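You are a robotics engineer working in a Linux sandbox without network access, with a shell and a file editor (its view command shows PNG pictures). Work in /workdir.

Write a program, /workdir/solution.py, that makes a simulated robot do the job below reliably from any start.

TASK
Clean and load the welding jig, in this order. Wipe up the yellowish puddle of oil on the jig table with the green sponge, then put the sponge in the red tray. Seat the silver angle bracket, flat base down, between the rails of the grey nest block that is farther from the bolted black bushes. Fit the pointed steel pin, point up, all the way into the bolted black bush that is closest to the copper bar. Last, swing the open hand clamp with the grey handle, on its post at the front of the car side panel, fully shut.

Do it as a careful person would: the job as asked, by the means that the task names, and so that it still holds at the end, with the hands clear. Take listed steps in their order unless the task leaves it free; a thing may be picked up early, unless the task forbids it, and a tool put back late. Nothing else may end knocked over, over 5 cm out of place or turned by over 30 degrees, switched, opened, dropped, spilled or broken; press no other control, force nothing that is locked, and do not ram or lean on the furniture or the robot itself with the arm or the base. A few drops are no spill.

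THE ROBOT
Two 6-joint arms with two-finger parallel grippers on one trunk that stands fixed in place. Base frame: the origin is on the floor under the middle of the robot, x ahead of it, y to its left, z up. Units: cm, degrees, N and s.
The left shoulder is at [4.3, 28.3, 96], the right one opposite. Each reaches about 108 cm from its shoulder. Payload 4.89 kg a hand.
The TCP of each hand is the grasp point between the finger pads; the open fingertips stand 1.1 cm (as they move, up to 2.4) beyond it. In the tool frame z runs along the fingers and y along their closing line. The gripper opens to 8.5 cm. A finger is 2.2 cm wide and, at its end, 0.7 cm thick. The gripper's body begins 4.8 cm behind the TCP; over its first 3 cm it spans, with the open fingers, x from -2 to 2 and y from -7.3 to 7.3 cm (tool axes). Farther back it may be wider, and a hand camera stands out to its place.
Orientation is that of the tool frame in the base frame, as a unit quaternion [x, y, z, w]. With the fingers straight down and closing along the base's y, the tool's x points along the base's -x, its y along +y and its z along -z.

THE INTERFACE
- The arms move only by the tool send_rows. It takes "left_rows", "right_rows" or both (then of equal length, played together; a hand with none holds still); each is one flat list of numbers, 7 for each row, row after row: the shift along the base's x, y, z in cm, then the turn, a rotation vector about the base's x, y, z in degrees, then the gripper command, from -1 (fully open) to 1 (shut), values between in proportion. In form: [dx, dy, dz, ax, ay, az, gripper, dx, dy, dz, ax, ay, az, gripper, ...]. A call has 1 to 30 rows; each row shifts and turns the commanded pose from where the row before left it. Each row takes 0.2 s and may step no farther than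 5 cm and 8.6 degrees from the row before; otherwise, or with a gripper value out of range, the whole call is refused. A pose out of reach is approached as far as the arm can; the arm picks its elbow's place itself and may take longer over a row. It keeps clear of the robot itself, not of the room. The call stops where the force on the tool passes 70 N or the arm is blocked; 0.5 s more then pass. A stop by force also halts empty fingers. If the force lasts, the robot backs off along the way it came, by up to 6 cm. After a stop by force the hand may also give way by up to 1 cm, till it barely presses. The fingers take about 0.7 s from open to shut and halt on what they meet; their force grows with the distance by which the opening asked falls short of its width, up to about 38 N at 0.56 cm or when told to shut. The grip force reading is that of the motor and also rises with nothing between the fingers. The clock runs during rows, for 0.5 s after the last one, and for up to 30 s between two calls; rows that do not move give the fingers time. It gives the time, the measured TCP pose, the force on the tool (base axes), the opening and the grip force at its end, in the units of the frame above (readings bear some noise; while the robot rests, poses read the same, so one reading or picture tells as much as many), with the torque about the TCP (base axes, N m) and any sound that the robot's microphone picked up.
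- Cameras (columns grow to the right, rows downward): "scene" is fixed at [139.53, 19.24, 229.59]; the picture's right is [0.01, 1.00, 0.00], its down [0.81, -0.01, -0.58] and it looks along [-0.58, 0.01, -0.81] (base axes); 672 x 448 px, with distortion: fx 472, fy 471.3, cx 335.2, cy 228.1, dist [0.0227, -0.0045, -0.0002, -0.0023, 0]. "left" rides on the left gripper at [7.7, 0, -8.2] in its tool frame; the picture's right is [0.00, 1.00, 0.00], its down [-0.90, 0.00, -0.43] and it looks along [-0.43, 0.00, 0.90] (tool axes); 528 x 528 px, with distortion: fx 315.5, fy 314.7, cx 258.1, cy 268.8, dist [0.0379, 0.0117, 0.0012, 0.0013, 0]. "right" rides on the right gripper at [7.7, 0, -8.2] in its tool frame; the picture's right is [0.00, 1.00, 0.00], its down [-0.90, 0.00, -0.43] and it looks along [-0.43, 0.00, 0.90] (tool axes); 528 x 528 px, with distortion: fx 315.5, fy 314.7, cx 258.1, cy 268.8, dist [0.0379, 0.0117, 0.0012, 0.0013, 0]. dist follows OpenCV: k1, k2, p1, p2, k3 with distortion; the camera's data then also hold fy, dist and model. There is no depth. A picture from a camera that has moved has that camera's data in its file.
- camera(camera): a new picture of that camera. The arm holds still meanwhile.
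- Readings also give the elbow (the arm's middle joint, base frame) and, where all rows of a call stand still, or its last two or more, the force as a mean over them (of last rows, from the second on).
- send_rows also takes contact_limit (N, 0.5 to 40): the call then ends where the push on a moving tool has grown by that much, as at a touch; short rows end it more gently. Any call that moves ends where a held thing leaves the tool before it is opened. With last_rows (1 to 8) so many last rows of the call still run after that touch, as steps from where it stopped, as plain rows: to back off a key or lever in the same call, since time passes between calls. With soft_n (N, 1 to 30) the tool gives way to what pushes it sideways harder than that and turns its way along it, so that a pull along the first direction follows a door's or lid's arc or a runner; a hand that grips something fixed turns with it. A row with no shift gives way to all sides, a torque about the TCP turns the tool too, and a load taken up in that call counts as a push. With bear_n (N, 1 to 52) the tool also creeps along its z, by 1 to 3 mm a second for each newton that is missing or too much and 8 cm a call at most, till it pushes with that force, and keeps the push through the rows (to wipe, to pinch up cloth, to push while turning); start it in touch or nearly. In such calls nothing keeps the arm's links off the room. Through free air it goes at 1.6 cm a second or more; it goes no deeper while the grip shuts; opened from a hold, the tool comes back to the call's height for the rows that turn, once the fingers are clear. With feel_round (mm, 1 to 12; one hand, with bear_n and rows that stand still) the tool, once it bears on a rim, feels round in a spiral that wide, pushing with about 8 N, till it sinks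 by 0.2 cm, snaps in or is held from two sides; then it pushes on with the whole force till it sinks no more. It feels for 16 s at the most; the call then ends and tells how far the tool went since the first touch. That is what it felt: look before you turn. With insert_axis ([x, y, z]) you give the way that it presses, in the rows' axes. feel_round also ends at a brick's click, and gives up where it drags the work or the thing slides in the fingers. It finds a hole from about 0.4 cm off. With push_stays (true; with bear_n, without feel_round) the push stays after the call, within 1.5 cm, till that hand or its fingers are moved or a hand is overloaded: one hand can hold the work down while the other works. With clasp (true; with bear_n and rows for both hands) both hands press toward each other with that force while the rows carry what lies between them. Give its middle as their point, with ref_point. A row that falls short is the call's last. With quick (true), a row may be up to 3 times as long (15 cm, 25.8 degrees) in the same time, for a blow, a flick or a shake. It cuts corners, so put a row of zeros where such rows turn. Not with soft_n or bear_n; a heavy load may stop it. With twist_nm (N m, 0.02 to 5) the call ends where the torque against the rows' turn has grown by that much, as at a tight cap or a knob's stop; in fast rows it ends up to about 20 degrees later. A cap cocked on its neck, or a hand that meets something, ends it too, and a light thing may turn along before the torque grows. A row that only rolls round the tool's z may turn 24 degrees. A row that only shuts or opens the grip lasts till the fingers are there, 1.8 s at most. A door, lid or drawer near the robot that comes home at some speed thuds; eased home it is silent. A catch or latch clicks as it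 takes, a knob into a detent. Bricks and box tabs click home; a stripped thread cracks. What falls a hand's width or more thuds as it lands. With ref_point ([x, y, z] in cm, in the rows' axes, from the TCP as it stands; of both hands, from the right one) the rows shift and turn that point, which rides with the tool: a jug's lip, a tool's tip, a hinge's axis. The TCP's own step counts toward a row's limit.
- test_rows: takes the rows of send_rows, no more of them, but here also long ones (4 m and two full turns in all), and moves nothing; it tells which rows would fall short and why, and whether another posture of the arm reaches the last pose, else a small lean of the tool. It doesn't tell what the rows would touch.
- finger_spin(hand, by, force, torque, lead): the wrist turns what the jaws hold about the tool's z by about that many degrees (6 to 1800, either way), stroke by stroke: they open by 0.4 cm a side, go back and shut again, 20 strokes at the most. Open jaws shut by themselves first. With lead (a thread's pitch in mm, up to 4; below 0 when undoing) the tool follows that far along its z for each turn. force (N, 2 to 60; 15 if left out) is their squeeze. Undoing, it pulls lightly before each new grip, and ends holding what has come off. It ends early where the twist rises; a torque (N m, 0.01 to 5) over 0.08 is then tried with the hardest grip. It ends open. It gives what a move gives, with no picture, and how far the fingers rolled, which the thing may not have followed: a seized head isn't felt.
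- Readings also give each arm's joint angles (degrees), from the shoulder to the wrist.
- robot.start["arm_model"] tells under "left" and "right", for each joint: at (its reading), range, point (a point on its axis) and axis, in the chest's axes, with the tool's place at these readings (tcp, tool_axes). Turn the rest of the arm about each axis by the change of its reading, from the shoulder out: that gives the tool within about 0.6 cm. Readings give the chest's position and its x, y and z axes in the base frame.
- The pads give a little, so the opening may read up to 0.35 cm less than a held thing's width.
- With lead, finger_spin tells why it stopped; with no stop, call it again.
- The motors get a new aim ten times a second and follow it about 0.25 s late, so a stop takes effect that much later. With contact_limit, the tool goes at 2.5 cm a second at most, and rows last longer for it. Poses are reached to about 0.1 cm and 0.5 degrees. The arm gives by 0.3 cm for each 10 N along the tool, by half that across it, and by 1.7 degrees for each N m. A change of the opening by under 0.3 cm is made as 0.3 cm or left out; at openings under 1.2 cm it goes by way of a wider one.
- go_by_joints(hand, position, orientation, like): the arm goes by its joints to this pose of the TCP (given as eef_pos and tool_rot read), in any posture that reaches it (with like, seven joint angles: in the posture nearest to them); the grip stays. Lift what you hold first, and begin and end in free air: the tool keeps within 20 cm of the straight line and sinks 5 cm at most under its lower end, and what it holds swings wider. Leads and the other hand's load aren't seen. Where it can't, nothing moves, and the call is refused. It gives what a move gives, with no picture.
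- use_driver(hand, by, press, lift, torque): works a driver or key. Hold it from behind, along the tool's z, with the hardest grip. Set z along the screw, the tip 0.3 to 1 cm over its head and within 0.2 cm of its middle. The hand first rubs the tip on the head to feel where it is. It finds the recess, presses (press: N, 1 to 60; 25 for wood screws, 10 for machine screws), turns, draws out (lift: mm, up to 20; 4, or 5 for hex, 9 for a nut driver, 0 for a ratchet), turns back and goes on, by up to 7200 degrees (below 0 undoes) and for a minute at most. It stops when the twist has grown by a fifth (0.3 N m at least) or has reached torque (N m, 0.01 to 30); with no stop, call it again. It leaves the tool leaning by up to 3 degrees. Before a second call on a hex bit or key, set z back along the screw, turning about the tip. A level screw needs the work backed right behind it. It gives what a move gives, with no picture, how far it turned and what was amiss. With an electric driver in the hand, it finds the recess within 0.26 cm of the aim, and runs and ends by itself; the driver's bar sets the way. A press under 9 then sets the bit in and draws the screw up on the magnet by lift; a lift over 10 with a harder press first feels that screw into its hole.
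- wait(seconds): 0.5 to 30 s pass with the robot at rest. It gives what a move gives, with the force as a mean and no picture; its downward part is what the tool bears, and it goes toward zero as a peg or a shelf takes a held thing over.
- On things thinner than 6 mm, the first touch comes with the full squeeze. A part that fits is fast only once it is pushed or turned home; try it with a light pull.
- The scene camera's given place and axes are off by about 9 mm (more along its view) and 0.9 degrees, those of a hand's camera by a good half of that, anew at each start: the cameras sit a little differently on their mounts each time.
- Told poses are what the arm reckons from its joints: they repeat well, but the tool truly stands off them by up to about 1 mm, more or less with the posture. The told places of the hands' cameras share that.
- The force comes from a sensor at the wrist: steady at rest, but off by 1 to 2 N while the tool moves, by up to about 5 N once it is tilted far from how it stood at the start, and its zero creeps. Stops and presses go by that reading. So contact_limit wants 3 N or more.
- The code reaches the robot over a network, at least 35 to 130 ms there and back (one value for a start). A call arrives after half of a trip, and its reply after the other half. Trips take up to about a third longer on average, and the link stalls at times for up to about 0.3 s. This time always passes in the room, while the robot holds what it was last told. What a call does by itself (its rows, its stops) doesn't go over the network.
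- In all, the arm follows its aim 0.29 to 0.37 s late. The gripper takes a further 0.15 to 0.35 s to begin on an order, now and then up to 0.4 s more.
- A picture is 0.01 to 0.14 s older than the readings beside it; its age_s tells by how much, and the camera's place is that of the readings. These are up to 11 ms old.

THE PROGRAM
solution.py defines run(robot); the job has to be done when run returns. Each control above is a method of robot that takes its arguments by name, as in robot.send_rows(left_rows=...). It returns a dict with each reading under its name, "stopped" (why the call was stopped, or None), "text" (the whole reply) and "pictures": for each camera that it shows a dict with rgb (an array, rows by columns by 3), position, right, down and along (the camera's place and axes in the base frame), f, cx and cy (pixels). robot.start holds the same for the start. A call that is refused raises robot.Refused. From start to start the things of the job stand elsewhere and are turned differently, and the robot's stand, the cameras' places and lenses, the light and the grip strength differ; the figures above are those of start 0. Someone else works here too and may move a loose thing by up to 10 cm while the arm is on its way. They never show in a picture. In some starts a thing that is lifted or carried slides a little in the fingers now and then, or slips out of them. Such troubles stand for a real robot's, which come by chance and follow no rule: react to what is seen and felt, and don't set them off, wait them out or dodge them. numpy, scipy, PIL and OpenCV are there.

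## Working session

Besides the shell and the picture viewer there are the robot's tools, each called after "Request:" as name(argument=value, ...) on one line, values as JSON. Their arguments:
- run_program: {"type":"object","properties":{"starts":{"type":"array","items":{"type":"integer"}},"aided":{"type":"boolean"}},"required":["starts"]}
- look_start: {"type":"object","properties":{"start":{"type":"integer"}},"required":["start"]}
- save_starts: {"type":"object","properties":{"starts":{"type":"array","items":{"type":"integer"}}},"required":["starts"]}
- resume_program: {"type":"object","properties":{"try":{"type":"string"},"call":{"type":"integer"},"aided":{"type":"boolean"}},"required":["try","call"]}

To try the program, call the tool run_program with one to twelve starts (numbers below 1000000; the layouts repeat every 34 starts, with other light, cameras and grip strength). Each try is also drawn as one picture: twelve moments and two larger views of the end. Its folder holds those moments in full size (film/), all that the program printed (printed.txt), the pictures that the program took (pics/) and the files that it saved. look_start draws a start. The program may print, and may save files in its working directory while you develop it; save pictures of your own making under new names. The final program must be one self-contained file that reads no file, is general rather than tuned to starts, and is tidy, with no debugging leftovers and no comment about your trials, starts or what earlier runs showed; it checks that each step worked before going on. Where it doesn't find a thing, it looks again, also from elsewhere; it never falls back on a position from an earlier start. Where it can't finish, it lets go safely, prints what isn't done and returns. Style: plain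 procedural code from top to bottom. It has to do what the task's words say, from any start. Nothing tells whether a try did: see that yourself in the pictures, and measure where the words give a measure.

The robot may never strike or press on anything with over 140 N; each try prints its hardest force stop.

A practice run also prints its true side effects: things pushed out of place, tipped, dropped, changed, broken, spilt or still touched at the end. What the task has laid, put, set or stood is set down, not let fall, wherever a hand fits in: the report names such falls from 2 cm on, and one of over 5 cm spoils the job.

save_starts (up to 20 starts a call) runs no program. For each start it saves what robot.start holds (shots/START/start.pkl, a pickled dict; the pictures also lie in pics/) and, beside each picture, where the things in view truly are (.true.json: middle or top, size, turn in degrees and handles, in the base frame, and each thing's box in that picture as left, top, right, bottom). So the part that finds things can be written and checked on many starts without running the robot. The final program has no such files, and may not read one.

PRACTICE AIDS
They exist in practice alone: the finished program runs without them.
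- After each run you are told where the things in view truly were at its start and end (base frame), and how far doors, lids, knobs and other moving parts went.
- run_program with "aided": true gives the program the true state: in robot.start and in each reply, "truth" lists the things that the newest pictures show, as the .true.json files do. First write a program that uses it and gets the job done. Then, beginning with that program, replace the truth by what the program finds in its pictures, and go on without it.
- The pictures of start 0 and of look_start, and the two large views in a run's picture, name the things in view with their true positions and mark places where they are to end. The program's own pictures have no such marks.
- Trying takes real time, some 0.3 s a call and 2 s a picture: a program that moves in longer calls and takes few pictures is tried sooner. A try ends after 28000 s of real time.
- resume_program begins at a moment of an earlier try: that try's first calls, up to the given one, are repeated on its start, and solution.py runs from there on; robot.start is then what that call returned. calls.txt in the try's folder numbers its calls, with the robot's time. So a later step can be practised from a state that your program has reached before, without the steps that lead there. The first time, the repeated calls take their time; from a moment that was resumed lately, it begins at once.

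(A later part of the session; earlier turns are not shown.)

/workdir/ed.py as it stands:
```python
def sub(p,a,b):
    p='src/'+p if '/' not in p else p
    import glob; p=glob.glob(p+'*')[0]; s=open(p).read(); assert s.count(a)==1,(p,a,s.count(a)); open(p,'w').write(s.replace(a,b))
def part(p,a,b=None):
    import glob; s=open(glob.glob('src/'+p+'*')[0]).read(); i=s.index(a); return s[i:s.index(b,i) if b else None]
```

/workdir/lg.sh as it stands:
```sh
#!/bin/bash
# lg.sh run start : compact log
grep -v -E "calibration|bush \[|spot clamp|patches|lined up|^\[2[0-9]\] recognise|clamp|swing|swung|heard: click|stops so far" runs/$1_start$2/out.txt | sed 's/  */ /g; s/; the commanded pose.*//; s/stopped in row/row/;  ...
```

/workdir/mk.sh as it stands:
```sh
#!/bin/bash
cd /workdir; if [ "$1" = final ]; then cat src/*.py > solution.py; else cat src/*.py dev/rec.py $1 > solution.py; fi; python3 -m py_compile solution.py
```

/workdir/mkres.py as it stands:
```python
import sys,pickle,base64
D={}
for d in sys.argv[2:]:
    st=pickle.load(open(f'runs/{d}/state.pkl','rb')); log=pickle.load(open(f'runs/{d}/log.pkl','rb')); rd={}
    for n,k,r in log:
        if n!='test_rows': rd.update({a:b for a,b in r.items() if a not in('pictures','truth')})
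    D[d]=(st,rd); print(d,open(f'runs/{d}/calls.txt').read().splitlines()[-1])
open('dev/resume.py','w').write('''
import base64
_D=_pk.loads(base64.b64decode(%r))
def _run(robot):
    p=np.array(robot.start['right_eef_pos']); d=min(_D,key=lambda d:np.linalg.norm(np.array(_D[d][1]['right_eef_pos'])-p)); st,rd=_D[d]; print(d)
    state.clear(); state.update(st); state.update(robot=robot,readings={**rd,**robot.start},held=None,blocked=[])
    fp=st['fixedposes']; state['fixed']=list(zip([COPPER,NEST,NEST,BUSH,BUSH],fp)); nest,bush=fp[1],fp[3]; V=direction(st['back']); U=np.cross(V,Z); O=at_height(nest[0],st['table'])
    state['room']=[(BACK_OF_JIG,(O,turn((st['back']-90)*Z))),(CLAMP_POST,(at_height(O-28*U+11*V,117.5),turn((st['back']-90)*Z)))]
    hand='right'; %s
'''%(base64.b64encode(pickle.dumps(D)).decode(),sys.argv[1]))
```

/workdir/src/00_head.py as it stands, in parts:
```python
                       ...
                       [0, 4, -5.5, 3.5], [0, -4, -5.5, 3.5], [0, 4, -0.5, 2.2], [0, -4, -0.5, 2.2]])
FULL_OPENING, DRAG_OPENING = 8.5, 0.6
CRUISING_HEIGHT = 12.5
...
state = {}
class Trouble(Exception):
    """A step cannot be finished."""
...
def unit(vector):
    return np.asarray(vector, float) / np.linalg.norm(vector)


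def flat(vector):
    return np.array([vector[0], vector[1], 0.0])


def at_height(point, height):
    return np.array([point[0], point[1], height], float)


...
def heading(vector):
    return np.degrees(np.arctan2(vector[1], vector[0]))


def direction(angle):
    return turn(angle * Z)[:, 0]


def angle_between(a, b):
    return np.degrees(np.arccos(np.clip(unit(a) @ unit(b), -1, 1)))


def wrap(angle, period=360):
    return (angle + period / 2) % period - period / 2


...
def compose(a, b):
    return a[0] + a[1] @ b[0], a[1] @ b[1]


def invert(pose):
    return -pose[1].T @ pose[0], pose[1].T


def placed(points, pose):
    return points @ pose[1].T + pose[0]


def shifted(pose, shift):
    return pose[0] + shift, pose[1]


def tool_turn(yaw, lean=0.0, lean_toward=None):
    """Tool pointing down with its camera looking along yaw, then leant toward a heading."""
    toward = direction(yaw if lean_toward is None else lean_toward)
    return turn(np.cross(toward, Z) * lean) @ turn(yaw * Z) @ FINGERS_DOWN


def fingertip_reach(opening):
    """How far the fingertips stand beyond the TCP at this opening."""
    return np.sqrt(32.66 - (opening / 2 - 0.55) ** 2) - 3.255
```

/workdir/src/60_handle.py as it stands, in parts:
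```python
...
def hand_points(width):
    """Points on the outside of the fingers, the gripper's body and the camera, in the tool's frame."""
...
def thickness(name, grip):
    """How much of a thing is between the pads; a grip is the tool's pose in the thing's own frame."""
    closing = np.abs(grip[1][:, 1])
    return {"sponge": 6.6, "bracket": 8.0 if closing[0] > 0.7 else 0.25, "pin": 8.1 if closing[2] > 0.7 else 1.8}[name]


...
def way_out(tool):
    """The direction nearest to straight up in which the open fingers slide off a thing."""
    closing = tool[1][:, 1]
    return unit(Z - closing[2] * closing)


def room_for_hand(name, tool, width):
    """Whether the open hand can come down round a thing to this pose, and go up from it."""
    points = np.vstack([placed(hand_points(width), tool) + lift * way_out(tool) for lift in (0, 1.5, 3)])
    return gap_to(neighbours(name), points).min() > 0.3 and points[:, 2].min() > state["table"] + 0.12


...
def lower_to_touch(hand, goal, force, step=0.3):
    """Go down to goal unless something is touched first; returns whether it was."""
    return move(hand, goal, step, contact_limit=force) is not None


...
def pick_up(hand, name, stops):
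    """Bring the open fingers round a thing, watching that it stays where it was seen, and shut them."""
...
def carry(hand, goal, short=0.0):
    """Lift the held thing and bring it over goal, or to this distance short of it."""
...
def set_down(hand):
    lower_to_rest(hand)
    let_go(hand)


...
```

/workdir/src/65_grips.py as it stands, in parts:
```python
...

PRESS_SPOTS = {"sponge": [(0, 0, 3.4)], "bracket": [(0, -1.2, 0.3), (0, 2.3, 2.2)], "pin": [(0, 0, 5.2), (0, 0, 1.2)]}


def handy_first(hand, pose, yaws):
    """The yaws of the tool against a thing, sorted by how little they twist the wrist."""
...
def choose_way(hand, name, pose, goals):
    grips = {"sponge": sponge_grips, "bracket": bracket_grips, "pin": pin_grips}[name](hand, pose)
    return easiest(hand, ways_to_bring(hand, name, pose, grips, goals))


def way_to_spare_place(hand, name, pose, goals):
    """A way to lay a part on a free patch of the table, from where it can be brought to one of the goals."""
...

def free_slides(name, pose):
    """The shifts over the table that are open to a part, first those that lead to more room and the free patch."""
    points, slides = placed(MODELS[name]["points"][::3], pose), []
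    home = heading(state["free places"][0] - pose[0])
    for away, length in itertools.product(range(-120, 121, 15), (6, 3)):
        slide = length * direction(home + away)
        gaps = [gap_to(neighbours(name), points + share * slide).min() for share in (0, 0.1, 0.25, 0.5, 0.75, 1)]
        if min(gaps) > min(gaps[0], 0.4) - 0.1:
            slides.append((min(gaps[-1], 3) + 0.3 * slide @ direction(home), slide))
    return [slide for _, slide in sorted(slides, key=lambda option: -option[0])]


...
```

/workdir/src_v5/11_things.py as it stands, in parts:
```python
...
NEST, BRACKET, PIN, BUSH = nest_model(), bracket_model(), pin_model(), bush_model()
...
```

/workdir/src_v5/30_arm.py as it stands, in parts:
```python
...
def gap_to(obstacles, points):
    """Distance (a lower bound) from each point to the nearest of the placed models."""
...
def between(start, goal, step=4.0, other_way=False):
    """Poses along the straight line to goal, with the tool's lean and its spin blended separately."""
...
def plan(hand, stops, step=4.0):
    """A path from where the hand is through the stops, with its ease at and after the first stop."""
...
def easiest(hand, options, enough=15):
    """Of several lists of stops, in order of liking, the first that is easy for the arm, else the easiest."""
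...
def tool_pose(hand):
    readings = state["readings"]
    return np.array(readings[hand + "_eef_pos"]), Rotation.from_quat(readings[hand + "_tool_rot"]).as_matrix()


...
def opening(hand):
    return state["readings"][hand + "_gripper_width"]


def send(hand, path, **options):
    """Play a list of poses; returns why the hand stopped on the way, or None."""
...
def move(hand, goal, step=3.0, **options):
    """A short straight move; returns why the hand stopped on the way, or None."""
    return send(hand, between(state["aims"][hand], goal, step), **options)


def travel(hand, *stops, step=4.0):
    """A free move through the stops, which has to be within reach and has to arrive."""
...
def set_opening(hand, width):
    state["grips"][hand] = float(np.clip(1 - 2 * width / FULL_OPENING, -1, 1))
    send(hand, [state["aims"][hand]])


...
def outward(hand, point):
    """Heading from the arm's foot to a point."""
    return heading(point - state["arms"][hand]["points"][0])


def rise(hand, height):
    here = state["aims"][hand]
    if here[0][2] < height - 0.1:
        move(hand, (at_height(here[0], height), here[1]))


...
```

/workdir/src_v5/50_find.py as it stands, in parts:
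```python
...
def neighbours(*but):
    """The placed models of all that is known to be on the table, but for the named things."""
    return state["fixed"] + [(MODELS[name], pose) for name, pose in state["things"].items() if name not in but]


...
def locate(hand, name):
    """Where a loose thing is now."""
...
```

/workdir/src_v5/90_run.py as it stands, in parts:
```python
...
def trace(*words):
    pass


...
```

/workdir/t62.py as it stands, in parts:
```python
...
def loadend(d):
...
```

View /workdir/v/a.png

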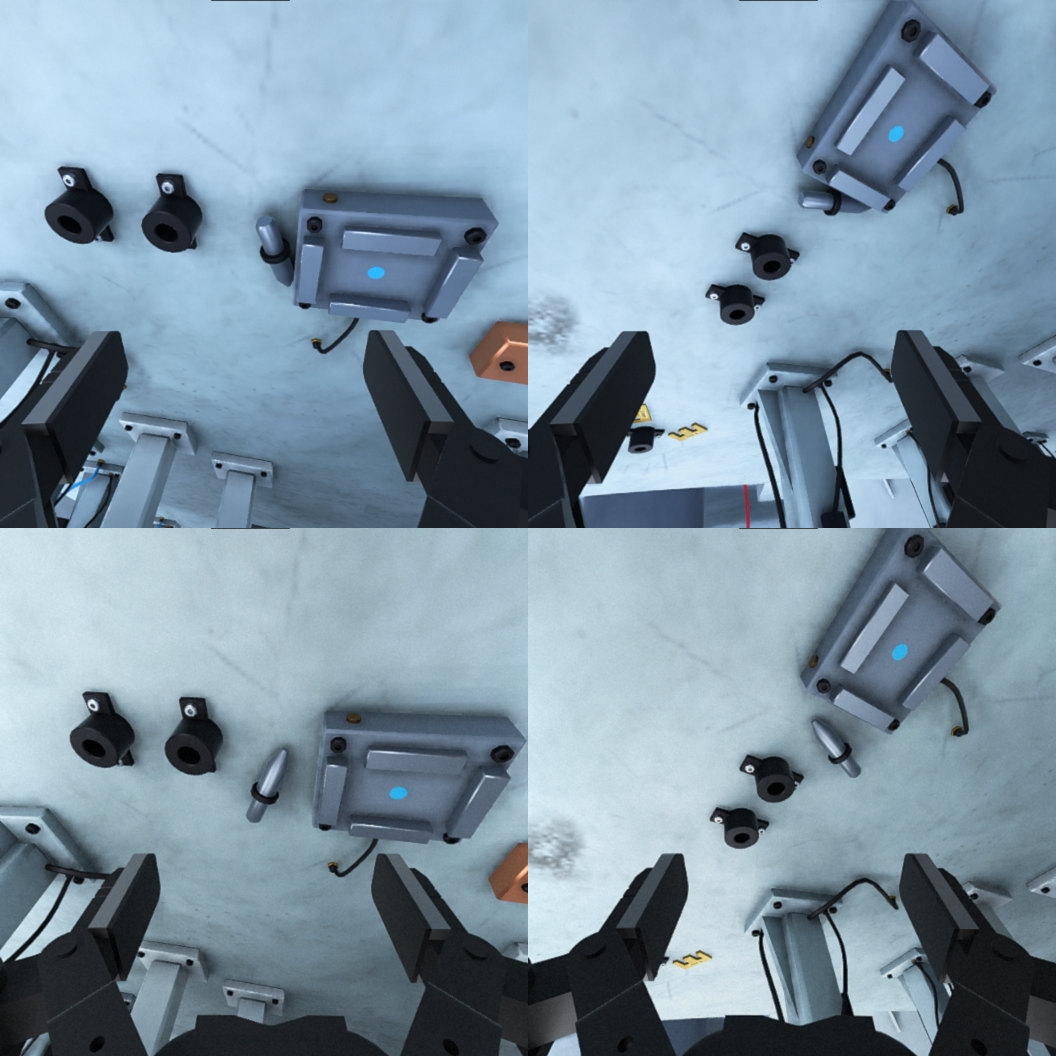

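```bash
cd /workdir && cat > e1.py <<'EOF'
from ed import *
sub('65','''PRESS_SPOTS = {"sponge": [(0, 0, 3.4)], "bracket": [(0, -1.2, 0.3), (0, 2.3, 2.2)], "pin": [(0, 0, 5.2), (0, 0, 1.2)]}


''','')
sub('00','FULL_OPENING, DRAG_OPENING = 8.5, 0.6','FULL_OPENING, RAKING_OPENING = 8.5, 1.2')
sub('65',part('65','def free_slides'),'''def free_slides(pin):
    """The shifts that are open to a fallen pin; first those along it, to more room and toward the free patch."""
    points, home, slides = placed(PIN["points"][::3], pin), unit(flat(state["free places"][0] - pin[0])), []
    for angle, length in itertools.product(range(0, 360, 15), (7, 4)):
        slide = length * direction(heading(pin[1][:, 2]) + angle)
        gaps = [gap_to(neighbours("pin"), points + share * slide).min() for share in (0, 0.1, 0.25, 0.5, 0.75, 1)]
        if min(gaps) > min(gaps[0], 0.4) - 0.1 and slide @ home > -0.5 * length:
            slides.append((min(gaps[-1], 3) + 0.3 * slide @ home + 2 * abs(direction(angle)[0]), slide))
    return [slide for _, slide in sorted(slides, key=lambda option: -option[0])]


def ways_to_rake(hand, pin):
    """The tool's poses for each way of sliding a fallen pin, with the fingertips astride it behind its collar."""
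    axis, leans = pin[1][:, 2], [(0, 0)] + list(itertools.product((20, 40), (0, 45, -45, 90, -90, 180)))
    for slide, (lean, twist), yaw in itertools.product(free_slides(pin)[:10], leans, (0, 180)):
        spot = pin[0] + axis * (1.5 if slide @ axis > 0 else 5.3)
        axes = tool_turn(heading(axis) + yaw, lean, outward(hand, spot) + twist)
        astride = (spot + 1.1 * abs(axes[2, 0]) * Z - axes[:, 2] * (fingertip_reach(RAKING_OPENING) + 0.6), axes)
        if all(room_for_hand("pin", shifted(astride, share * slide), RAKING_OPENING) for share in (0, 0.3, 0.6, 1)):
            yield [shifted(astride, 3 * Z), astride, shifted(astride, slide)]


def rake_out(hand, stops):
    """Slide a fallen pin that no grip reaches to where there is more room."""
    hover, astride, end = stops
    trace("rake", "lean", angle_between(astride[1][:, 2], -Z), end[0] - astride[0], plan(hand, stops)[1])
    travel(hand, (at_height(hover[0], state["table"] + CRUISING_HEIGHT - 2), hover[1]))
    set_opening(hand, RAKING_OPENING)
    move(hand, hover)
    lower_to_touch(hand, shifted(astride, -0.9 * Z), 4)
    start = shifted(state["aims"][hand], -0.15 * Z)
    move(hand, start)
    trace("pressing", start[0] - astride[0], state["readings"][hand + "_contact_force"])
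    move(hand, shifted(start, end[0] - astride[0]), 0.4, contact_limit=15)
    trace("raked", state["aims"][hand][0] - start[0], state["readings"][hand + "_contact_force"])
    state["things"]["pin"] = shifted(state["things"]["pin"], flat(state["aims"][hand][0] - start[0]))
    rise(hand, state["table"] + CRUISING_HEIGHT)
    set_opening(hand, FULL_OPENING)


def take_part(hand, name, goals):
    """Pick a part up in a grip that suits one of the goals, and return that goal.

    Where no such grip is to be had, the part is first laid on a free patch of the table, or raked toward it.
    """
    for _ in range(5):
        pose = locate(hand, name)
        direct = choose_way(hand, name, pose, goals)
        stops = direct or way_to_spare_place(hand, name, pose, goals)
        if stops is None:
            stops = easiest(hand, ways_to_rake(hand, pose), 8) if name == "pin" and pose[1][2, 2] < 0.5 else None
            if stops is None:
                break
            rake_out(hand, stops)
            continue
        goal = compose(stops[-1], compose(invert(stops[1]), pose))
        trace("way", name, direct is not None, "lean", angle_between(stops[1][1][:, 2], -Z), angle_between(stops[-1][1][:, 2], -Z), "yaw", heading(-stops[1][1][:, 0]), heading(-stops[-1][1][:, 0]), thickness(name, compose(invert(pose), stops[1])), plan(hand, stops)[1])
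        pick_up(hand, name, stops)
        if direct:
            return goal
        carry(hand, goal)
        set_down(hand)
    raise Trouble(f"there is no room to take the {name}")
''')
EOF
python3 e1.py && ./mk.sh dev/resume.py
```

```text
(no output)
```

Request:
resume_program(try="025_start103", call=282, aided=true)

```text
start 103: the program ran to its end; ended at 448 s after 12 calls; force stops 0; side effects: none; picture: runs/029_start103/film.png
truly, at the start (base frame, cm): scouring sponge middle [53.7, -12.7, 72.6]; shim tray middle [29.0, 26.2, 72.5], turned -45.0 degrees; gusset bracket middle [64.3, -2.1, 72.8], turned -45.0 degrees; left bracket nest top [57.3, 20.5, 74.0], turned -45.0 degrees; locating pin middle [72.8, -13.4, 75.0], turned -45.0 degrees; left pin bush top [95.5, -20.5, 71.0], turned -45.0 degrees; front middle hand clamp middle [45.2, 48.1, 125.0], turned to 75.0 degrees (shut 0.0, open 75.0)
truly, at the end (base frame, cm): scouring sponge middle [28.8, 26.0, 73.0]; shim tray middle [29.0, 26.2, 72.5], turned -45.0 degrees; gusset bracket middle [57.2, 20.5, 75.8], turned -45.0 degrees; left bracket nest top [57.3, 20.5, 74.0], turned -45.0 degrees; locating pin middle [91.2, -12.6, 72.2], turned 134.0 degrees; left pin bush top [95.5, -20.5, 71.0], turned -45.0 degrees; front middle hand clamp middle [45.2, 48.1, 125.0], turned to 75.0 degrees (shut 0.0, open 75.0)
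truly, parts that move: front middle hand clamp turns from 0 (shut) to 75 (open) degrees: 75 at the start, 75 to 75 on the way, 75 at the end
025_start103
EXC Trouble('there is no room to take the pin') cpu 10
```

Request:
resume_program(try="025_start134", call=384, aided=true)

```text
start 134: the program ran to its end; ended at 795 s after 12 calls; force stops 0; side effects: none; picture: runs/030_start134/film.png
truly, at the start (base frame, cm): scouring sponge middle [64.3, -9.2, 72.6]; shim tray middle [39.6, 29.7, 72.5], turned -45.0 degrees; gusset bracket middle [75.0, 1.4, 72.8], turned -45.0 degrees; left bracket nest top [67.9, 24.0, 74.0], turned -45.0 degrees; locating pin middle [83.4, -9.9, 75.0], turned -45.0 degrees; left pin bush top [106.1, -17.0, 71.0], turned -45.0 degrees; front middle hand clamp middle [55.8, 51.6, 125.0], turned to 75.0 degrees (shut 0.0, open 75.0)
truly, at the end (base frame, cm): scouring sponge middle [39.7, 30.3, 73.0]; shim tray middle [39.7, 29.8, 72.5], turned -45.0 degrees; gusset bracket middle [67.9, 24.0, 75.8], turned 136.0 degrees; left bracket nest top [67.9, 24.0, 74.0], turned -45.0 degrees; locating pin middle [106.1, -9.2, 72.2], turned -83.0 degrees; left pin bush top [106.1, -17.0, 71.0], turned -45.0 degrees; front middle hand clamp middle [55.8, 51.6, 125.0], turned to 75.0 degrees (shut 0.0, open 75.0)
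truly, parts that move: front middle hand clamp turns from 0 (shut) to 75 (open) degrees: 75 at the start, 75 to 75 on the way, 75 at the end
025_start134
EXC Trouble('there is no room to take the pin') cpu 33
```

```bash
cd /workdir && ./lg.sh 029 103 | grep -v recognise | head -50; ./lg.sh 030 134 | grep -v recognise | head -50
```

```text
[3] TRUTH seen gusset bracket [57.2 20.5 75.8] -45.0 0
[3] TRUTH seen locating pin [ 91.2 -12.6 72.2] 134.0 98
[3] locate pin [ 88.9 -16. 72.86] 0.57
Traceback (most recent call last):
 File "solution.py", line 1973, in run
 try: _run(r)
 ~~~~^^^
 File "solution.py", line 1986, in _run
 hand='right'; fit_pin(hand,bush)
 ~~~~~~~^^^^^^^^^^^
 File "solution.py", line 1746, in fit_pin
 bring_pin(hand, bush)
 ~~~~~~~~~^^^^^^^^^^^^
 File "solution.py", line 1732, in bring_pin
 goal = take_part(hand, "pin", [(bush[0], turn(yaw * Z)) for yaw in range(0, 360, 30)])
 File "solution.py", line 1481, in take_part
 raise Trouble(f"there is no room to take the {name}")
<run_path>.Trouble: there is no room to take the pin

[3] TRUTH seen gusset bracket [67.9 24. 75.8] 136.0 0
[3] TRUTH seen locating pin [106.1 -9.2 72.2] -83.0 98
[3] locate pin [110.21 -8.46 72.66] 0.68
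Traceback (most recent call last):
 File "solution.py", line 1973, in run
 try: _run(r)
 ~~~~^^^
 File "solution.py", line 1986, in _run
 hand='right'; fit_pin(hand,bush)
 ~~~~~~~^^^^^^^^^^^
 File "solution.py", line 1746, in fit_pin
 bring_pin(hand, bush)
 ~~~~~~~~~^^^^^^^^^^^^
 File "solution.py", line 1732, in bring_pin
 goal = take_part(hand, "pin", [(bush[0], turn(yaw * Z)) for yaw in range(0, 360, 30)])
 File "solution.py", line 1481, in take_part
 raise Trouble(f"there is no room to take the {name}")
<run_path>.Trouble: there is no room to take the pin
```

```bash
cd /workdir && cat > t63.py <<'EOF'
exec(open('t62.py').read().split("if __name__=='__main__':\n  for s in (126")[0])
for d in ('025_start103','025_start134','025_start126'):
    nest,bush=loadend('runs/'+d); pin=state['things']['pin']; axis=pin[1][:,2]
    print(d,pin[0],heading(axis),gap_to(neighbours('pin'),placed(PIN['points'],pin)).min(),[(round(np.linalg.norm(s)),round(wrap(heading(s)-heading(axis)))) for s in free_slides(pin)[:10]])
    for along in (1.5,4.9,5.3):
        spot=pin[0]+along*axis; out=[]
        for (lean,twist) in [(0,0)]+list(itertools.product((20,40,55),(0,45,-45,90,-90,180))):
            best=None
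            for yaw in (0,180):
                axes=tool_turn(heading(axis)+yaw,lean,outward('right',spot)+twist); W=1.2
                t=(spot+1.1*abs(axes[2,0])*Z-axes[:,2]*(fingertip_reach(W)+.6),axes)
                P=np.vstack([placed(hand_points(W),t)+l*way_out(t) for l in(0,1.5,3)])
                r=(round(float(gap_to(neighbours('pin'),P).min()),1),round(float(P[:,2].min()-state['table']),1),round(plan('right',[t],8.)[1]))
                if best is None or r[2]>best[2]: best=r
            out.append((lean,twist,best))
        print(' ',along,out)
EOF
python3 t63.py
```

```text
025_start103 [ 88.89 -15.97  72.86] 55.81641619742787 0.14980046700155913 [(7, -165), (7, -180), (4, -150), (4, -165), (4, -180), (7, -150), (4, -135), (7, -135)]
  1.5 [(0, 0, (0.3, 2.1, 27)), (20, 0, (0.2, 1.8, 53)), (20, 45, (0.5, 2.0, 48)), (20, -45, (-0.5, 1.6, 47)), (20, 90, (0.7, 1.7, 25)), (20, -90, (-0.5, 1.7, 25)), (20, 180, (0.5, 1.8, -7)), (40, 0, (0.0, 1.5, 41)), (40, 45, (0.6, 1.9, 45)), (40, -45, (-0.6, 1.1, 49)), (40, 90, (1.1, 1.3, 17)), (40, -90, (-0.5, 1.3, 16)), (40, 180, (0.6, 1.5, -99)), (55, 0, (-0.2, 1.2, 30)), (55, 45, (0.7, 1.7, 31)), (55, -45, (-1.4, 0.8, 35)), (55, 90, (0.4, 1.0, 2)), (55, -90, (-1.3, 1.0, -2)), (55, 180, (0.6, 1.2, -99))]
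  4.9 [(0, 0, (-0.2, 1.7, 13)), (20, 0, (-0.4, 1.4, 48)), (20, 45, (-0.1, 1.6, 40)), (20, -45, (-0.6, 1.2, 39)), (20, 90, (0.1, 1.3, 9)), (20, -90, (-0.6, 1.3, 10)), (20, 180, (-0.1, 1.4, -8)), (40, 0, (-0.6, 1.1, 40)), (40, 45, (0.1, 1.4, 44)), (40, -45, (-1.0, 0.7, 45)), (40, 90, (0.5, 0.9, -10)), (40, -90, (-0.9, 0.9, -9)), (40, 180, (-0.1, 1.1, -6)), (55, 0, (-1.1, 0.8, 27)), (55, 45, (0.1, 1.3, 31)), (55, -45, (-1.5, 0.4, 31)), (55, 90, (0.2, 0.6, -6)), (55, -90, (-1.3, 0.6, -6)), (55, 180, (-0.0, 0.8, -99))]
  5.3 [(0, 0, (-0.3, 1.7, 10)), (20, 0, (-0.4, 1.4, 47)), (20, 45, (-0.2, 1.6, 39)), (20, -45, (-0.7, 1.2, 38)), (20, 90, (-0.0, 1.3, 7)), (20, -90, (-0.6, 1.3, 7)), (20, 180, (-0.2, 1.4, -8)), (40, 0, (-0.7, 1.0, 39)), (40, 45, (0.1, 1.4, 43)), (40, -45, (-1.1, 0.7, 45)), (40, 90, (0.4, 0.8, -10)), (40, -90, (-0.9, 0.8, -9)), (40, 180, (-0.1, 1.0, -9)), (55, 0, (-1.2, 0.8, 26)), (55, 45, (0.1, 1.2, 31)), (55, -45, (-1.5, 0.3, 31)), (55, 90, (0.3, 0.5, -6)), (55, -90, (-1.4, 0.5, -7)), (55, 180, (-0.1, 0.8, -5))]
025_start134 [110.23  -8.5   72.66] -173.53305439798518 1.9484815268053106 [(7, 30), (4, 30), (4, 15), (4, 45), (4, 60), (4, 75), (4, -120)]
  1.5 [(0, 0, (2.6, 2.1, -6)), (20, 0, (2.4, 2.0, -6)), (20, 45, (2.4, 1.7, -8)), (20, -45, (2.2, 1.8, -10)), (20, 90, (2.2, 1.6, -8)), (20, -90, (2.4, 1.6, -99)), (20, 180, (2.6, 2.0, -5)), (40, 0, (0.1, 1.8, -5)), (40, 45, (0.4, 1.3, -6)), (40, -45, (0.9, 1.5, -6)), (40, 90, (0.8, 1.1, -5)), (40, -90, (1.5, 1.1, -99)), (40, 180, (3.0, 1.8, -99)), (55, 0, (0.8, 1.6, 1)), (55, 45, (-0.1, 0.9, -11)), (55, -45, (-1.5, 0.1, -9)), (55, 90, (-0.8, 0.8, -8)), (55, -90, (1.1, 0.8, -99)), (55, 180, (3.3, -0.2, -99))]
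  4.9 [(0, 0, (1.5, 1.7, -6)), (20, 0, (1.1, 1.6, -6)), (20, 45, (1.9, 1.3, -9)), (20, -45, (0.7, 1.4, -6)), (20, 90, (1.9, 1.2, -8)), (20, -90, (0.7, 1.2, -10)), (20, 180, (2.0, 1.6, -99)), (40, 0, (0.6, 1.4, 18)), (40, 45, (1.4, 0.8, -9)), (40, -45, (-0.4, 1.1, -5)), (40, 90, (0.4, 0.7, -6)), (40, -90, (-0.2, 0.7, -5)), (40, 180, (2.5, 1.4, -99)), (55, 0, (-0.1, 1.2, 2)), (55, 45, (0.2, 0.5, -11)), (55, -45, (-1.0, -0.3, -9)), (55, 90, (-0.6, 0.4, -9)), (55, -90, (-0.8, 0.4, -99)), (55, 180, (2.6, -0.6, -99))]
  5.3 [(0, 0, (1.3, 1.7, -6)), (20, 0, (0.9, 1.5, -6)), (20, 45, (1.6, 1.2, -9)), (20, -45, (0.4, 1.4, -10)), (20, 90, (1.9, 1.2, -8)), (20, -90, (0.4, 1.2, -5)), (20, 180, (1.8, 1.5, -10)), (40, 0, (0.4, 1.3, 20)), (40, 45, (1.3, 0.8, -9)), (40, -45, (-0.6, 1.0, -6)), (40, 90, (0.4, 0.7, -7)), (40, -90, (-0.4, 0.7, -5)), (40, 180, (2.2, 1.3, -99)), (55, 0, (-0.3, 1.2, 2)), (55, 45, (0.1, 0.5, -3)), (55, -45, (-1.0, -0.4, -9)), (55, 90, (-0.2, 0.3, -5)), (55, -90, (-1.1, 0.3, -11)), (55, 180, (2.3, -0.7, -99))]
025_start126 [91.88 -7.21 72.65] 65.5735400487006 0.06490253368449217 [(7, -180), (4, -165), (7, -165), (4, -180), (7, 165), (4, -150), (4, 165), (4, -135), (7, -150)]
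  1.5 [(0, 0, (0.4, 2.1, -8)), (20, 0, (0.8, 1.8, 38)), (20, 45, (1.1, 2.1, 29)), (20, -45, (0.2, 1.6, 28)), (20, 90, (1.3, 1.8, -7)), (20, -90, (-0.1, 1.8, -5)), (20, 180, (0.8, 1.8, -99)), (40, 0, (0.6, 1.4, 46)), (40, 45, (1.2, 2.0, 44)), (40, -45, (-0.5, 1.1, 41)), (40, 90, (1.6, 1.4, -7)), (40, -90, (-0.4, 1.4, -11)), (40, 180, (1.1, 1.4, -99)), (55, 0, (0.4, 1.1, 29)), (55, 45, (1.4, 1.8, 31)), (55, -45, (-1.3, 0.8, 34)), (55, 90, (1.0, 0.8, -6)), (55, -90, (-1.4, 1.1, -6)), (55, 180, (1.2, 1.1, -99))]
  4.9 [(0, 0, (-0.2, 1.7, -9)), (20, 0, (-0.3, 1.4, 29)), (20, 45, (-0.1, 1.6, 18)), (20, -45, (-0.6, 1.2, 17)), (20, 90, (0.1, 1.3, -5)), (20, -90, (-0.6, 1.3, -9)), (20, 180, (-0.1, 1.4, -5)), (40, 0, (-0.5, 1.0, 44)), (40, 45, (0.1, 1.5, 36)), (40, -45, (-1.1, 0.7, 33)), (40, 90, (0.3, 0.9, -8)), (40, -90, (-0.9, 0.9, -5)), (40, 180, (-0.1, 1.0, -99)), (55, 0, (-0.5, 0.7, 26)), (55, 45, (0.3, 1.4, 32)), (55, -45, (-1.5, 0.4, 31)), (55, 90, (-0.3, 0.5, -9)), (55, -90, (-1.5, 0.6, -6)), (55, 180, (-0.0, 0.7, -99))]
  5.3 [(0, 0, (-0.3, 1.7, -7)), (20, 0, (-0.4, 1.3, 28)), (20, 45, (-0.2, 1.6, 16)), (20, -45, (-0.7, 1.2, 15)), (20, 90, (-0.1, 1.3, -6)), (20, -90, (-0.7, 1.3, -10)), (20, 180, (-0.3, 1.3, -7)), (40, 0, (-0.7, 0.9, 43)), (40, 45, (-0.0, 1.5, 35)), (40, -45, (-1.1, 0.7, 32)), (40, 90, (0.4, 0.9, -7)), (40, -90, (-0.9, 0.9, -5)), (40, 180, (-0.2, 0.9, -99)), (55, 0, (-0.7, 0.7, 26)), (55, 45, (0.3, 1.3, 32)), (55, -45, (-1.5, 0.3, 30)), (55, 90, (-0.3, 0.5, -10)), (55, -90, (-1.5, 0.6, -6)), (55, 180, (-0.2, 0.7, -99))]
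```

```bash
cd /workdir && cat > dev/x1.py <<'EOF'
def xp(hand,along,lean,twist,slide_ang,N):
    pin=locate(hand,'pin'); axis=pin[1][:,2]; spot=pin[0]+along*axis; W=1.2
    opts=[]
    for yaw in (0,180):
        axes=tool_turn(heading(axis)+yaw,lean,outward('right',spot)+twist)
        t=(spot+1.1*abs(axes[2,0])*Z-axes[:,2]*(fingertip_reach(W)+.6),axes); opts.append([shifted(t,3*Z),t])
    hover,t=easiest(hand,opts,8); slide=direction(heading(axis)+slide_ang)
    travel(hand,(at_height(hover[0],state['table']+10.5),hover[1])); set_opening(hand,W); move(hand,hover)
    f0=np.array(state['readings'][hand+'_contact_force'])
    lower_to_touch(hand,shifted(t,-.9*Z),4)
    send(hand,[state['aims'][hand]]*6,bear_n=N,insert_axis=[0,0,-1]); trace('press',tool_pose(hand)[0]-t[0],state['readings'][hand+'_contact_force']-f0,opening(hand))
    for k in range(5):
        here=state['aims'][hand]; send(hand,between(here,shifted(here,1.2*slide),.3),bear_n=N,insert_axis=[0,0,-1]); trace('drag',tool_pose(hand)[0]-t[0],state['readings'][hand+'_contact_force']-f0)
    rise(hand,state['table']+12.5); set_opening(hand,8.5); locate(hand,'pin')
EOF
python3 mkres.py "xp(hand,*{'025_start103':(1.8,20,45,-165,12),'025_start134':(5.0,40,0,30,12)}[d])" 025_start134 025_start103 && ./mk.sh "dev/x1.py dev/resume.py"
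```

```text
025_start134 384 760.0 s send_rows
025_start103 282 432.5 s send_rows
```

Request:
resume_program(try="025_start103", call=282, aided=true)

```text
start 103: the program ran to its end; ended at 465 s after 18 calls; force stops 0; side effects: none; picture: runs/031_start103/film.png
truly, at the start (base frame, cm): scouring sponge middle [53.7, -12.7, 72.6]; shim tray middle [29.0, 26.2, 72.5], turned -45.0 degrees; gusset bracket middle [64.3, -2.1, 72.8], turned -45.0 degrees; left bracket nest top [57.3, 20.5, 74.0], turned -45.0 degrees; locating pin middle [72.8, -13.4, 75.0], turned -45.0 degrees; left pin bush top [95.5, -20.5, 71.0], turned -45.0 degrees; front middle hand clamp middle [45.2, 48.1, 125.0], turned to 75.0 degrees (shut 0.0, open 75.0)
truly, at the end (base frame, cm): scouring sponge middle [28.8, 26.0, 73.0]; shim tray middle [29.0, 26.2, 72.5], turned -45.0 degrees; gusset bracket middle [57.2, 20.5, 75.8], turned -45.0 degrees; left bracket nest top [57.3, 20.5, 74.0], turned -45.0 degrees; locating pin middle [89.2, -18.0, 72.2], turned 137.0 degrees; left pin bush top [95.5, -20.5, 71.0], turned -45.0 degrees; front middle hand clamp middle [45.2, 48.1, 125.0], turned to 75.0 degrees (shut 0.0, open 75.0)
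truly, parts that move: front middle hand clamp turns from 0 (shut) to 75 (open) degrees: 75 at the start, 75 to 75 on the way, 75 at the end
025_start103
EXC Mishap('the held thing slipped out') cpu 4
```

Request:
resume_program(try="025_start134", call=384, aided=true)

```text
start 134: the program ran to its end; ended at 782 s after 14 calls; force stops 0; side effects: pin is still touched; picture: runs/032_start134/film.png
truly, at the start (base frame, cm): scouring sponge middle [64.3, -9.2, 72.6]; shim tray middle [39.6, 29.7, 72.5], turned -45.0 degrees; gusset bracket middle [75.0, 1.4, 72.8], turned -45.0 degrees; left bracket nest top [67.9, 24.0, 74.0], turned -45.0 degrees; locating pin middle [83.4, -9.9, 75.0], turned -45.0 degrees; left pin bush top [106.1, -17.0, 71.0], turned -45.0 degrees; front middle hand clamp middle [55.8, 51.6, 125.0], turned to 75.0 degrees (shut 0.0, open 75.0)
truly, at the end (base frame, cm): scouring sponge middle [39.7, 30.3, 73.0]; shim tray middle [39.7, 29.8, 72.5], turned -45.0 degrees; gusset bracket middle [67.9, 24.0, 75.8], turned 136.0 degrees; left bracket nest top [67.9, 24.0, 74.0], turned -45.0 degrees; locating pin middle [105.7, -10.4, 72.2], turned -78.0 degrees; left pin bush top [106.1, -17.0, 71.0], turned -45.0 degrees; front middle hand clamp middle [55.8, 51.6, 125.0], turned to 75.0 degrees (shut 0.0, open 75.0)
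truly, parts that move: front middle hand clamp turns from 0 (shut) to 75 (open) degrees: 75 at the start, 75 to 75 on the way, 75 at the end
025_start134
EXC Mishap('the held thing slipped out') cpu 4
```

```bash
cd /workdir && ./lg.sh 031 103 | grep -v recognise | head -50; ./lg.sh 032 134 | grep -v recognise | head -50
```

```text
[3] TRUTH seen gusset bracket [57.2 20.5 75.8] -45.0 0
[3] TRUTH seen locating pin [ 91.2 -12.6 72.2] 134.0 98
[3] locate pin [ 88.9 -16. 72.86] 0.57
[12] press [ 0.13 -0.07 -1.15] [-0.9 -0.3 12. ] 1.36
[13] TRUTH moved locating pin [ 91.1 -12.7 72.4] [ 90.8 -13.7 73. ] 169.0 70
[13] drag [-0.25 -1. -1.26] [ 1.8 4.9 11.8]
[14] TRUTH moved locating pin [ 90.8 -13.7 73. ] [ 90.5 -14.8 73. ] 169.0 70
[14] drag [-0.61 -2.05 -1.28] [ 0.9 4.5 11.7]
[15] TRUTH moved locating pin [ 90.5 -14.8 73. ] [ 90.1 -15.9 73. ] 168.0 71
[15] drag [-1.03 -3.19 -1.29] [ 2.3 4.8 12. ]
[16] TRUTH moved locating pin [ 90.1 -15.9 73. ] [ 89.7 -17. 73. ] 168.0 71
[16] drag [-1.42 -4.35 -1.29] [ 1.9 4.8 12.4]
[17] TRUTH moved locating pin [ 89.7 -17. 73. ] [ 89.3 -18.1 73. ] 168.0 71
[17] drag [-1.8 -5.39 -1.3 ] [ 2. 4.8 11.9]
[18] STOP: row 4 (right hand): the held thing left the tool
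[18] TRUTH moved locating pin [ 89.3 -18.1 73. ] [ 89.2 -18. 72.2] 137.0 98
Traceback (most recent call last):
 File "solution.py", line 1973, in run
 try: _run(r)
 ~~~~^^^
 File "solution.py", line 2000, in _run
 hand='right'; xp(hand,*{'025_start103':(1.8,20,45,-165,12),'025_start134':(5.0,40,0,30,12)}[d])
 ~~^^^^^^^^^^^^^^^^^^^^^^^^^^^^^^^^^^^^^^^^^^^^^^^^^^^^^^^^^^^^^^^^^^^^^^^^^^^^^^^
 File "solution.py", line 1991, in xp
 rise(hand,state['table']+12.5); set_opening(hand,8.5); locate(hand,'pin')
 ~~~~^^^^^^^^^^^^^^^^^^^^^^^^^^
 File "solution.py", line 774, in rise
 move(hand, (at_height(here[0], height), here[1]))
 ~~~~^^^^^^^^^^^^^^^^^^^^^^^^^^^^^^^^^^^^^^^^^^^^^
 File "solution.py", line 728, in move
 return send(hand, between(state["aims"][hand], goal, step), **options)
 File "solution.py", line 720, in send
 raise Mishap("the held thing slipped out")
<run_path>.Mishap: the held thing slipped out

[3] TRUTH seen gusset bracket [67.9 24. 75.8] 136.0 0
[3] TRUTH seen locating pin [106.1 -9.2 72.2] -83.0 98
[3] locate pin [110.15 -8.53 72.66] 0.67
[12] press [ 0.26 -0.08 -0.08] [-2. -1.1 11.4] 1.39
[13] TRUTH moved locating pin [106.1 -9.3 72.2] [105.5 -9.8 72.6] -77.0 110
[13] drag [-0.65 -0.66 -0.17] [2.3 2.8 9.1]
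[14] STOP: row 4 (right hand): the held thing left the tool
[14] TRUTH moved locating pin [105.5 -9.8 72.6] [105.7 -10.4 72.2] -78.0 98
Traceback (most recent call last):
 File "solution.py", line 1973, in run
 try: _run(r)
 ~~~~^^^
 File "solution.py", line 2000, in _run
 hand='right'; xp(hand,*{'025_start103':(1.8,20,45,-165,12),'025_start134':(5.0,40,0,30,12)}[d])
 ~~^^^^^^^^^^^^^^^^^^^^^^^^^^^^^^^^^^^^^^^^^^^^^^^^^^^^^^^^^^^^^^^^^^^^^^^^^^^^^^^
 File "solution.py", line 1990, in xp
 here=state['aims'][hand]; send(hand,between(here,shifted(here,1.2*slide),.3),bear_n=N,insert_axis=[0,0,-1]); trace('drag',tool_pose(hand)[0
 ~~~~^^^^^^^^^^^^^^^^^^^^^^^^^^^^^^^^^^^^^^^^^^^^^^^^^^^^^^^^^^^^^^^^^^^^^^^^^^^^^
 File "solution.py", line 720, in send
 raise Mishap("the held thing slipped out")
<run_path>.Mishap: the held thing slipped out
```

```bash
cd /workdir && cat > e1.py <<'EOF'
from ed import *
sub('00','FULL_OPENING, RAKING_OPENING = 8.5, 1.2','FULL_OPENING, DRAGGING_OPENING = 8.5, 1.2')
sub('65',part('65','def free_slides','def take_part'),'''def free_slides(pin):
    """The shifts that are open to a fallen pin; first those to more room, toward the free patch and along it."""
    points, home, slides = placed(PIN["points"][::3], pin), unit(flat(state["free places"][0] - pin[0])), []
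    for angle, length in itertools.product(range(0, 360, 15), (7, 4)):
        slide = length * direction(heading(pin[1][:, 2]) + angle)
        gaps = [gap_to(neighbours("pin"), points + share * slide).min() for share in (0, 0.1, 0.25, 0.5, 0.75, 1)]
        if min(gaps) > min(gaps[0], 0.4) - 0.1 and slide @ home > -0.5 * length:
            slides.append((min(gaps[-1], 3) + 0.3 * slide @ home + abs(direction(angle)[0]), slide))
    return [slide for _, slide in sorted(slides, key=lambda option: -option[0])]


def ways_to_press(hand, pin):
    """The tool's poses within reach that set the nearly shut fingertips astride a fallen pin, next to its collar."""
    axis, leans = pin[1][:, 2], [(0, 0)] + list(itertools.product((20, 40), (0, 45, -45, 90, -90, 180)))
    for (lean, twist), along, yaw in itertools.product(leans, (4.9, 1.8), (0, 180)):
        axes = tool_turn(heading(axis) + yaw, lean, outward(hand, pin[0]) + twist)
        lower_edge = pin[0] + along * axis + 0.65 * unit(np.cross(axis, np.cross(axis, axes[:, 2])))
        tip = lower_edge + 1.1 * np.clip(5 * axes[2, 0], -1, 1) * axes[:, 0]
        tool = (tip - axes[:, 2] * fingertip_reach(DRAGGING_OPENING), axes)
        if room_for_hand("pin", tool, DRAGGING_OPENING) and plan(hand, [tool], 8.0)[1] > 0:
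            yield tool


def ways_to_drag(hand, pin):
    for slide, tool in itertools.product(free_slides(pin)[:10], ways_to_press(hand, pin)):
        if all(room_for_hand("pin", shifted(tool, share * slide), DRAGGING_OPENING) for share in (0.3, 0.6, 1)):
            yield [shifted(tool, 3 * Z), tool, shifted(tool, slide)]


def drag_pin(hand, hover, press, end):
    """Press on a fallen pin that no grip reaches, and slide it to where there is more room."""
    slide = end[0] - press[0]
    trace("drag", "lean", angle_between(press[1][:, 2], -Z), slide, plan(hand, [hover, press, end])[1])
    travel(hand, (at_height(hover[0], state["table"] + CRUISING_HEIGHT - 2), hover[1]))
    set_opening(hand, DRAGGING_OPENING)
    move(hand, hover)
    lower_to_touch(hand, shifted(press, -0.9 * Z), 4)
    here, state["things"]["pin"] = state["aims"][hand], shifted(state["things"]["pin"], slide)
    send(hand, [here] * 6 + between(here, shifted(here, slide), 0.3), bear_n=10, insert_axis=[0, 0, -1])
    trace("dragged", state["aims"][hand][0] - press[0], state["readings"][hand + "_contact_force"])
    move(hand, shifted(state["aims"][hand], 2.5 * Z), 0.3)
    rise(hand, state["table"] + CRUISING_HEIGHT)
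    set_opening(hand, FULL_OPENING)


''')
sub('65','''            stops = easiest(hand, ways_to_rake(hand, pose), 8) if name == "pin" and pose[1][2, 2] < 0.5 else None
            if stops is None:
                break
            rake_out(hand, stops)
''','''            stops = easiest(hand, ways_to_drag(hand, pose), 8) if name == "pin" and pose[1][2, 2] < 0.5 else None
            if stops is None:
                break
            drag_pin(hand, *stops)
''')
sub('65','or raked toward it','or dragged toward it')
EOF
python3 e1.py && cat > t63.py <<'EOF'
exec(open('t62.py').read().split("if __name__=='__main__':\n  for s in (126")[0])
for d in ('025_start103','025_start134','025_start126'):
    nest,bush=loadend('runs/'+d); pin=state['things']['pin']; axis=pin[1][:,2]
    S=easiest('right',ways_to_drag('right',pin),8)
    print(d,S and (angle_between(S[1][1][:,2],-Z),S[2][0]-S[1][0],plan('right',S)[1]))
EOF
python3 t63.py; python3 mkres.py "fit_pin(hand,bush)" 025_start134 025_start103 && ./mk.sh dev/resume.py
```

```text
025_start103 (np.float64(0.0), array([-2.3 , -6.61,  0.  ]), np.float64(24.60436873131212))
025_start134 (np.float64(39.999999999999986), array([-5.63, -4.16,  0.  ]), np.float64(11.498376667042812))
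025_start126 (np.float64(19.999999999999993), array([-2.89, -6.37,  0.  ]), np.float64(24.318732857968875))
025_start134 384 760.0 s send_rows
025_start103 282 432.5 s send_rows
```

Request:
resume_program(try="025_start103", call=282, aided=true)

```text
start 103: the program ran to its end; ended at 584 s after 92 calls; force stops 0; side effects: none; picture: runs/033_start103/film.png
truly, at the start (base frame, cm): scouring sponge middle [53.7, -12.7, 72.6]; shim tray middle [29.0, 26.2, 72.5], turned -45.0 degrees; gusset bracket middle [64.3, -2.1, 72.8], turned -45.0 degrees; left bracket nest top [57.3, 20.5, 74.0], turned -45.0 degrees; locating pin middle [72.8, -13.4, 75.0], turned -45.0 degrees; left pin bush top [95.5, -20.5, 71.0], turned -45.0 degrees; front middle hand clamp middle [45.2, 48.1, 125.0], turned to 75.0 degrees (shut 0.0, open 75.0)
truly, at the end (base frame, cm): scouring sponge middle [28.8, 26.0, 73.0]; shim tray middle [29.0, 26.2, 72.5], turned -45.0 degrees; gusset bracket middle [57.2, 20.5, 75.8], turned -45.0 degrees; left bracket nest top [57.3, 20.5, 74.0], turned -45.0 degrees; locating pin middle [95.5, -20.5, 75.0], turned -158.0 degrees; left pin bush top [95.5, -20.5, 71.0], turned -45.0 degrees; front middle hand clamp middle [45.2, 48.1, 125.0], turned to 75.0 degrees (shut 0.0, open 75.0)
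truly, parts that move: front middle hand clamp turns from 0 (shut) to 75 (open) degrees: 75 at the start, 75 to 75 on the way, 75 at the end
025_start103
ok cpu 32
```

Request:
resume_program(try="025_start134", call=384, aided=true)

```text
start 134: the program ran to its end; ended at 955 s after 93 calls; force stops 0; side effects: none; picture: runs/034_start134/film.png
truly, at the start (base frame, cm): scouring sponge middle [64.3, -9.2, 72.6]; shim tray middle [39.6, 29.7, 72.5], turned -45.0 degrees; gusset bracket middle [75.0, 1.4, 72.8], turned -45.0 degrees; left bracket nest top [67.9, 24.0, 74.0], turned -45.0 degrees; locating pin middle [83.4, -9.9, 75.0], turned -45.0 degrees; left pin bush top [106.1, -17.0, 71.0], turned -45.0 degrees; front middle hand clamp middle [55.8, 51.6, 125.0], turned to 75.0 degrees (shut 0.0, open 75.0)
truly, at the end (base frame, cm): scouring sponge middle [39.7, 30.3, 73.0]; shim tray middle [39.7, 29.8, 72.5], turned -45.0 degrees; gusset bracket middle [67.9, 24.0, 75.8], turned 136.0 degrees; left bracket nest top [67.9, 24.0, 74.0], turned -45.0 degrees; locating pin middle [106.1, -17.0, 75.0], turned 99.0 degrees; left pin bush top [106.1, -17.0, 71.0], turned -45.0 degrees; front middle hand clamp middle [55.8, 51.6, 125.0], turned to 75.0 degrees (shut 0.0, open 75.0); shim middle [131.9, -47.0, 71.1], turned -20.0 degrees
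truly, parts that move: front middle hand clamp turns from 0 (shut) to 75 (open) degrees: 75 at the start, 75 to 75 on the way, 75 at the end
025_start134
ok cpu 76
```

```bash
cd /workdir && ./lg.sh 033 103 | grep -v recognise | head -50; ./lg.sh 034 134 | grep -v recognise | head -50
```

```text
[3] TRUTH seen gusset bracket [57.2 20.5 75.8] -45.0 0
[3] TRUTH seen locating pin [ 91.2 -12.6 72.2] 134.0 98
[3] locate pin [ 88.9 -16. 72.86] 0.57
[13] drag lean 0.0 [-2.31 -6.61 0. ] 24.53
[18] TRUTH moved locating pin [ 91.2 -12.6 72.2] [ 89.5 -18.1 72.5] 162.0 79
[18] dragged [-2.28 -6.59 -1.08] [1.5, 4.3, 9.4]
[19] STOP: row 6 (right hand): the held thing left the tool
[24] TRUTH seen locating pin [ 89.5 -17.9 72.2] 139.0 98
[27] fitted 0.12 [-9.08 -1.97 1.95] 96.78
[30] locate pin [ 87.03 -22.08 72.86] 0.22
[40] way pin False lean 0.0 0.0 yaw -121.34 -135.0 1.8 21.78
[43] still pin [ 0.01 -0.03 0. ] 0.66
[46] still pin [-0.11 -0.1 0. ] 0.67
[48] gripped [-0.07 0.03 0. ]
[57] TRUTH seen locating pin [ 53.7 -12.3 72.2] 127.0 98
[57] locate pin [ 50.96 -15.27 72.86] 0.63
[61] way pin True lean 45.0 52.0 yaw 46.64 60.0 1.8 24.78
[64] still pin [0.06 0.17 0. ] 0.66
[68] still pin [-0.02 -0.04 0. ] 0.62
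[70] gripped [ 0.01 -0.04 0. ]
[73] truth held [-0.02 -0.02 0.2 ] yaw -163.0 tilt 15 est yaw 59.6 tilt 14.0
[73] in hand pin 0.31 0.55 [-0.27 -0. 0.18] [ 0. -2.45 0. ]
[73] bush 0.69 [-0.1 -0.02 0. ]
[76] truth held [0.09 0.05 0.13] yaw -161.0 tilt 4 est yaw 60.3 tilt 0.0
[76] in hand pin 0.54 0.55 [ 0.01 -0. -0.05] [-0. -0.41 -0. ]
[82] down pin 2.98
[83] TEXT: the right tool went since the first touch: [0.08, 0.09, -3.03]
[83] felt [ 0.19 0.13 -0.02]
[89] TRUTH seen locating pin [ 95.5 -20.5 75. ] -158.0 0
[92] fitted 0.74 [-0.11 0.09 -0.05] 0.74
[3] TRUTH seen gusset bracket [67.9 24. 75.8] 136.0 0
[3] TRUTH seen locating pin [106.1 -9.2 72.2] -83.0 98
[3] locate pin [110.21 -8.46 72.66] 0.68
[13] drag lean 40.0 [-5.63 -4.15 0. ] 11.47
[18] TRUTH moved locating pin [106.1 -9.2 72.2] [101.1 -13.1 72.2] -78.0 98
[18] dragged [-5.16 -4.04 -0.14] [3.6, 1.3, 8.5]
[19] STOP: row 6 (right hand): the held thing left the tool
[24] TRUTH seen locating pin [100.9 -13.2 72.2] -78.0 98
[27] fitted 0.54 [-1.13 4.19 1.89] 99.04
[30] locate pin [104.98 -12.33 72.83] 0.55
[40] drag lean 20.0 [-5.37 -4.49 0. ] 11.75
[45] TRUTH moved locating pin [101. -13.2 72.2] [ 97. -17.2 72.2] -74.0 98
[45] dragged [-5.13 -4.41 -0.36] [4.1, 1.6, 10.4]
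[46] STOP: row 5 (right hand): the held thing left the tool
[51] TRUTH seen locating pin [ 96.9 -17.3 72.2] -74.0 98
[54] fitted 0.35 [-6.01 0.2 1.67] 102.13
[57] locate pin [100.14 -16.39 72.66] 0.0
[61] way pin True lean 30.0 67.0 yaw 14.01 -150.0 1.8 4.59
[64] still pin [-0.02 -0.09 0. ] 0.63
[67] still pin [-0.21 -0.04 0. ] 0.7
[69] gripped [-0. 0.02 0. ]
[72] truth held [-0.28 -0.09 -0. ] yaw 169.0 tilt 69 est yaw 52.6 tilt 68.4
[72] in hand pin 0.41 0.64 [ 0.12 0. -0. ] [-0. 0.6 0. ]
[72] bush 0.64 [ 0.16 -0.11 0. ]
[75] truth held [-0.39 0.14 -0.03] yaw 102.0 tilt 2 est yaw 30.0 tilt 0.2
[75] in hand pin 0.62 0.66 [-1.08 -0. 0.47] [-0. -7.14 0. ]
[83] down pin 0.45
[84] TEXT: the right tool went since the first touch: [-0.13, 0.04, -0.03]
[84] TEXT: the right forearm leant on something, up to 36 N
[84] TEXT: hardest press of base, trunk or arm so far: 31 N
[84] felt [-0.09 -0.11 0.42]
[85] TEXT: hardest press of base, trunk or arm so far: 31 N
[86] TEXT: hardest press of base, trunk or arm so far: 31 N
[87] TEXT: hardest press of base, trunk or arm so far: 31 N
[89] TEXT: hardest press of base, trunk or arm so far: 31 N
[90] TRUTH seen locating pin [106.1 -17. 75. ] 99.0 0
[92] TEXT: hardest press of base, trunk or arm so far: 31 N
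[93] fitted 0.67 [ 0.22 -0.18 -0.13] 0.72
```

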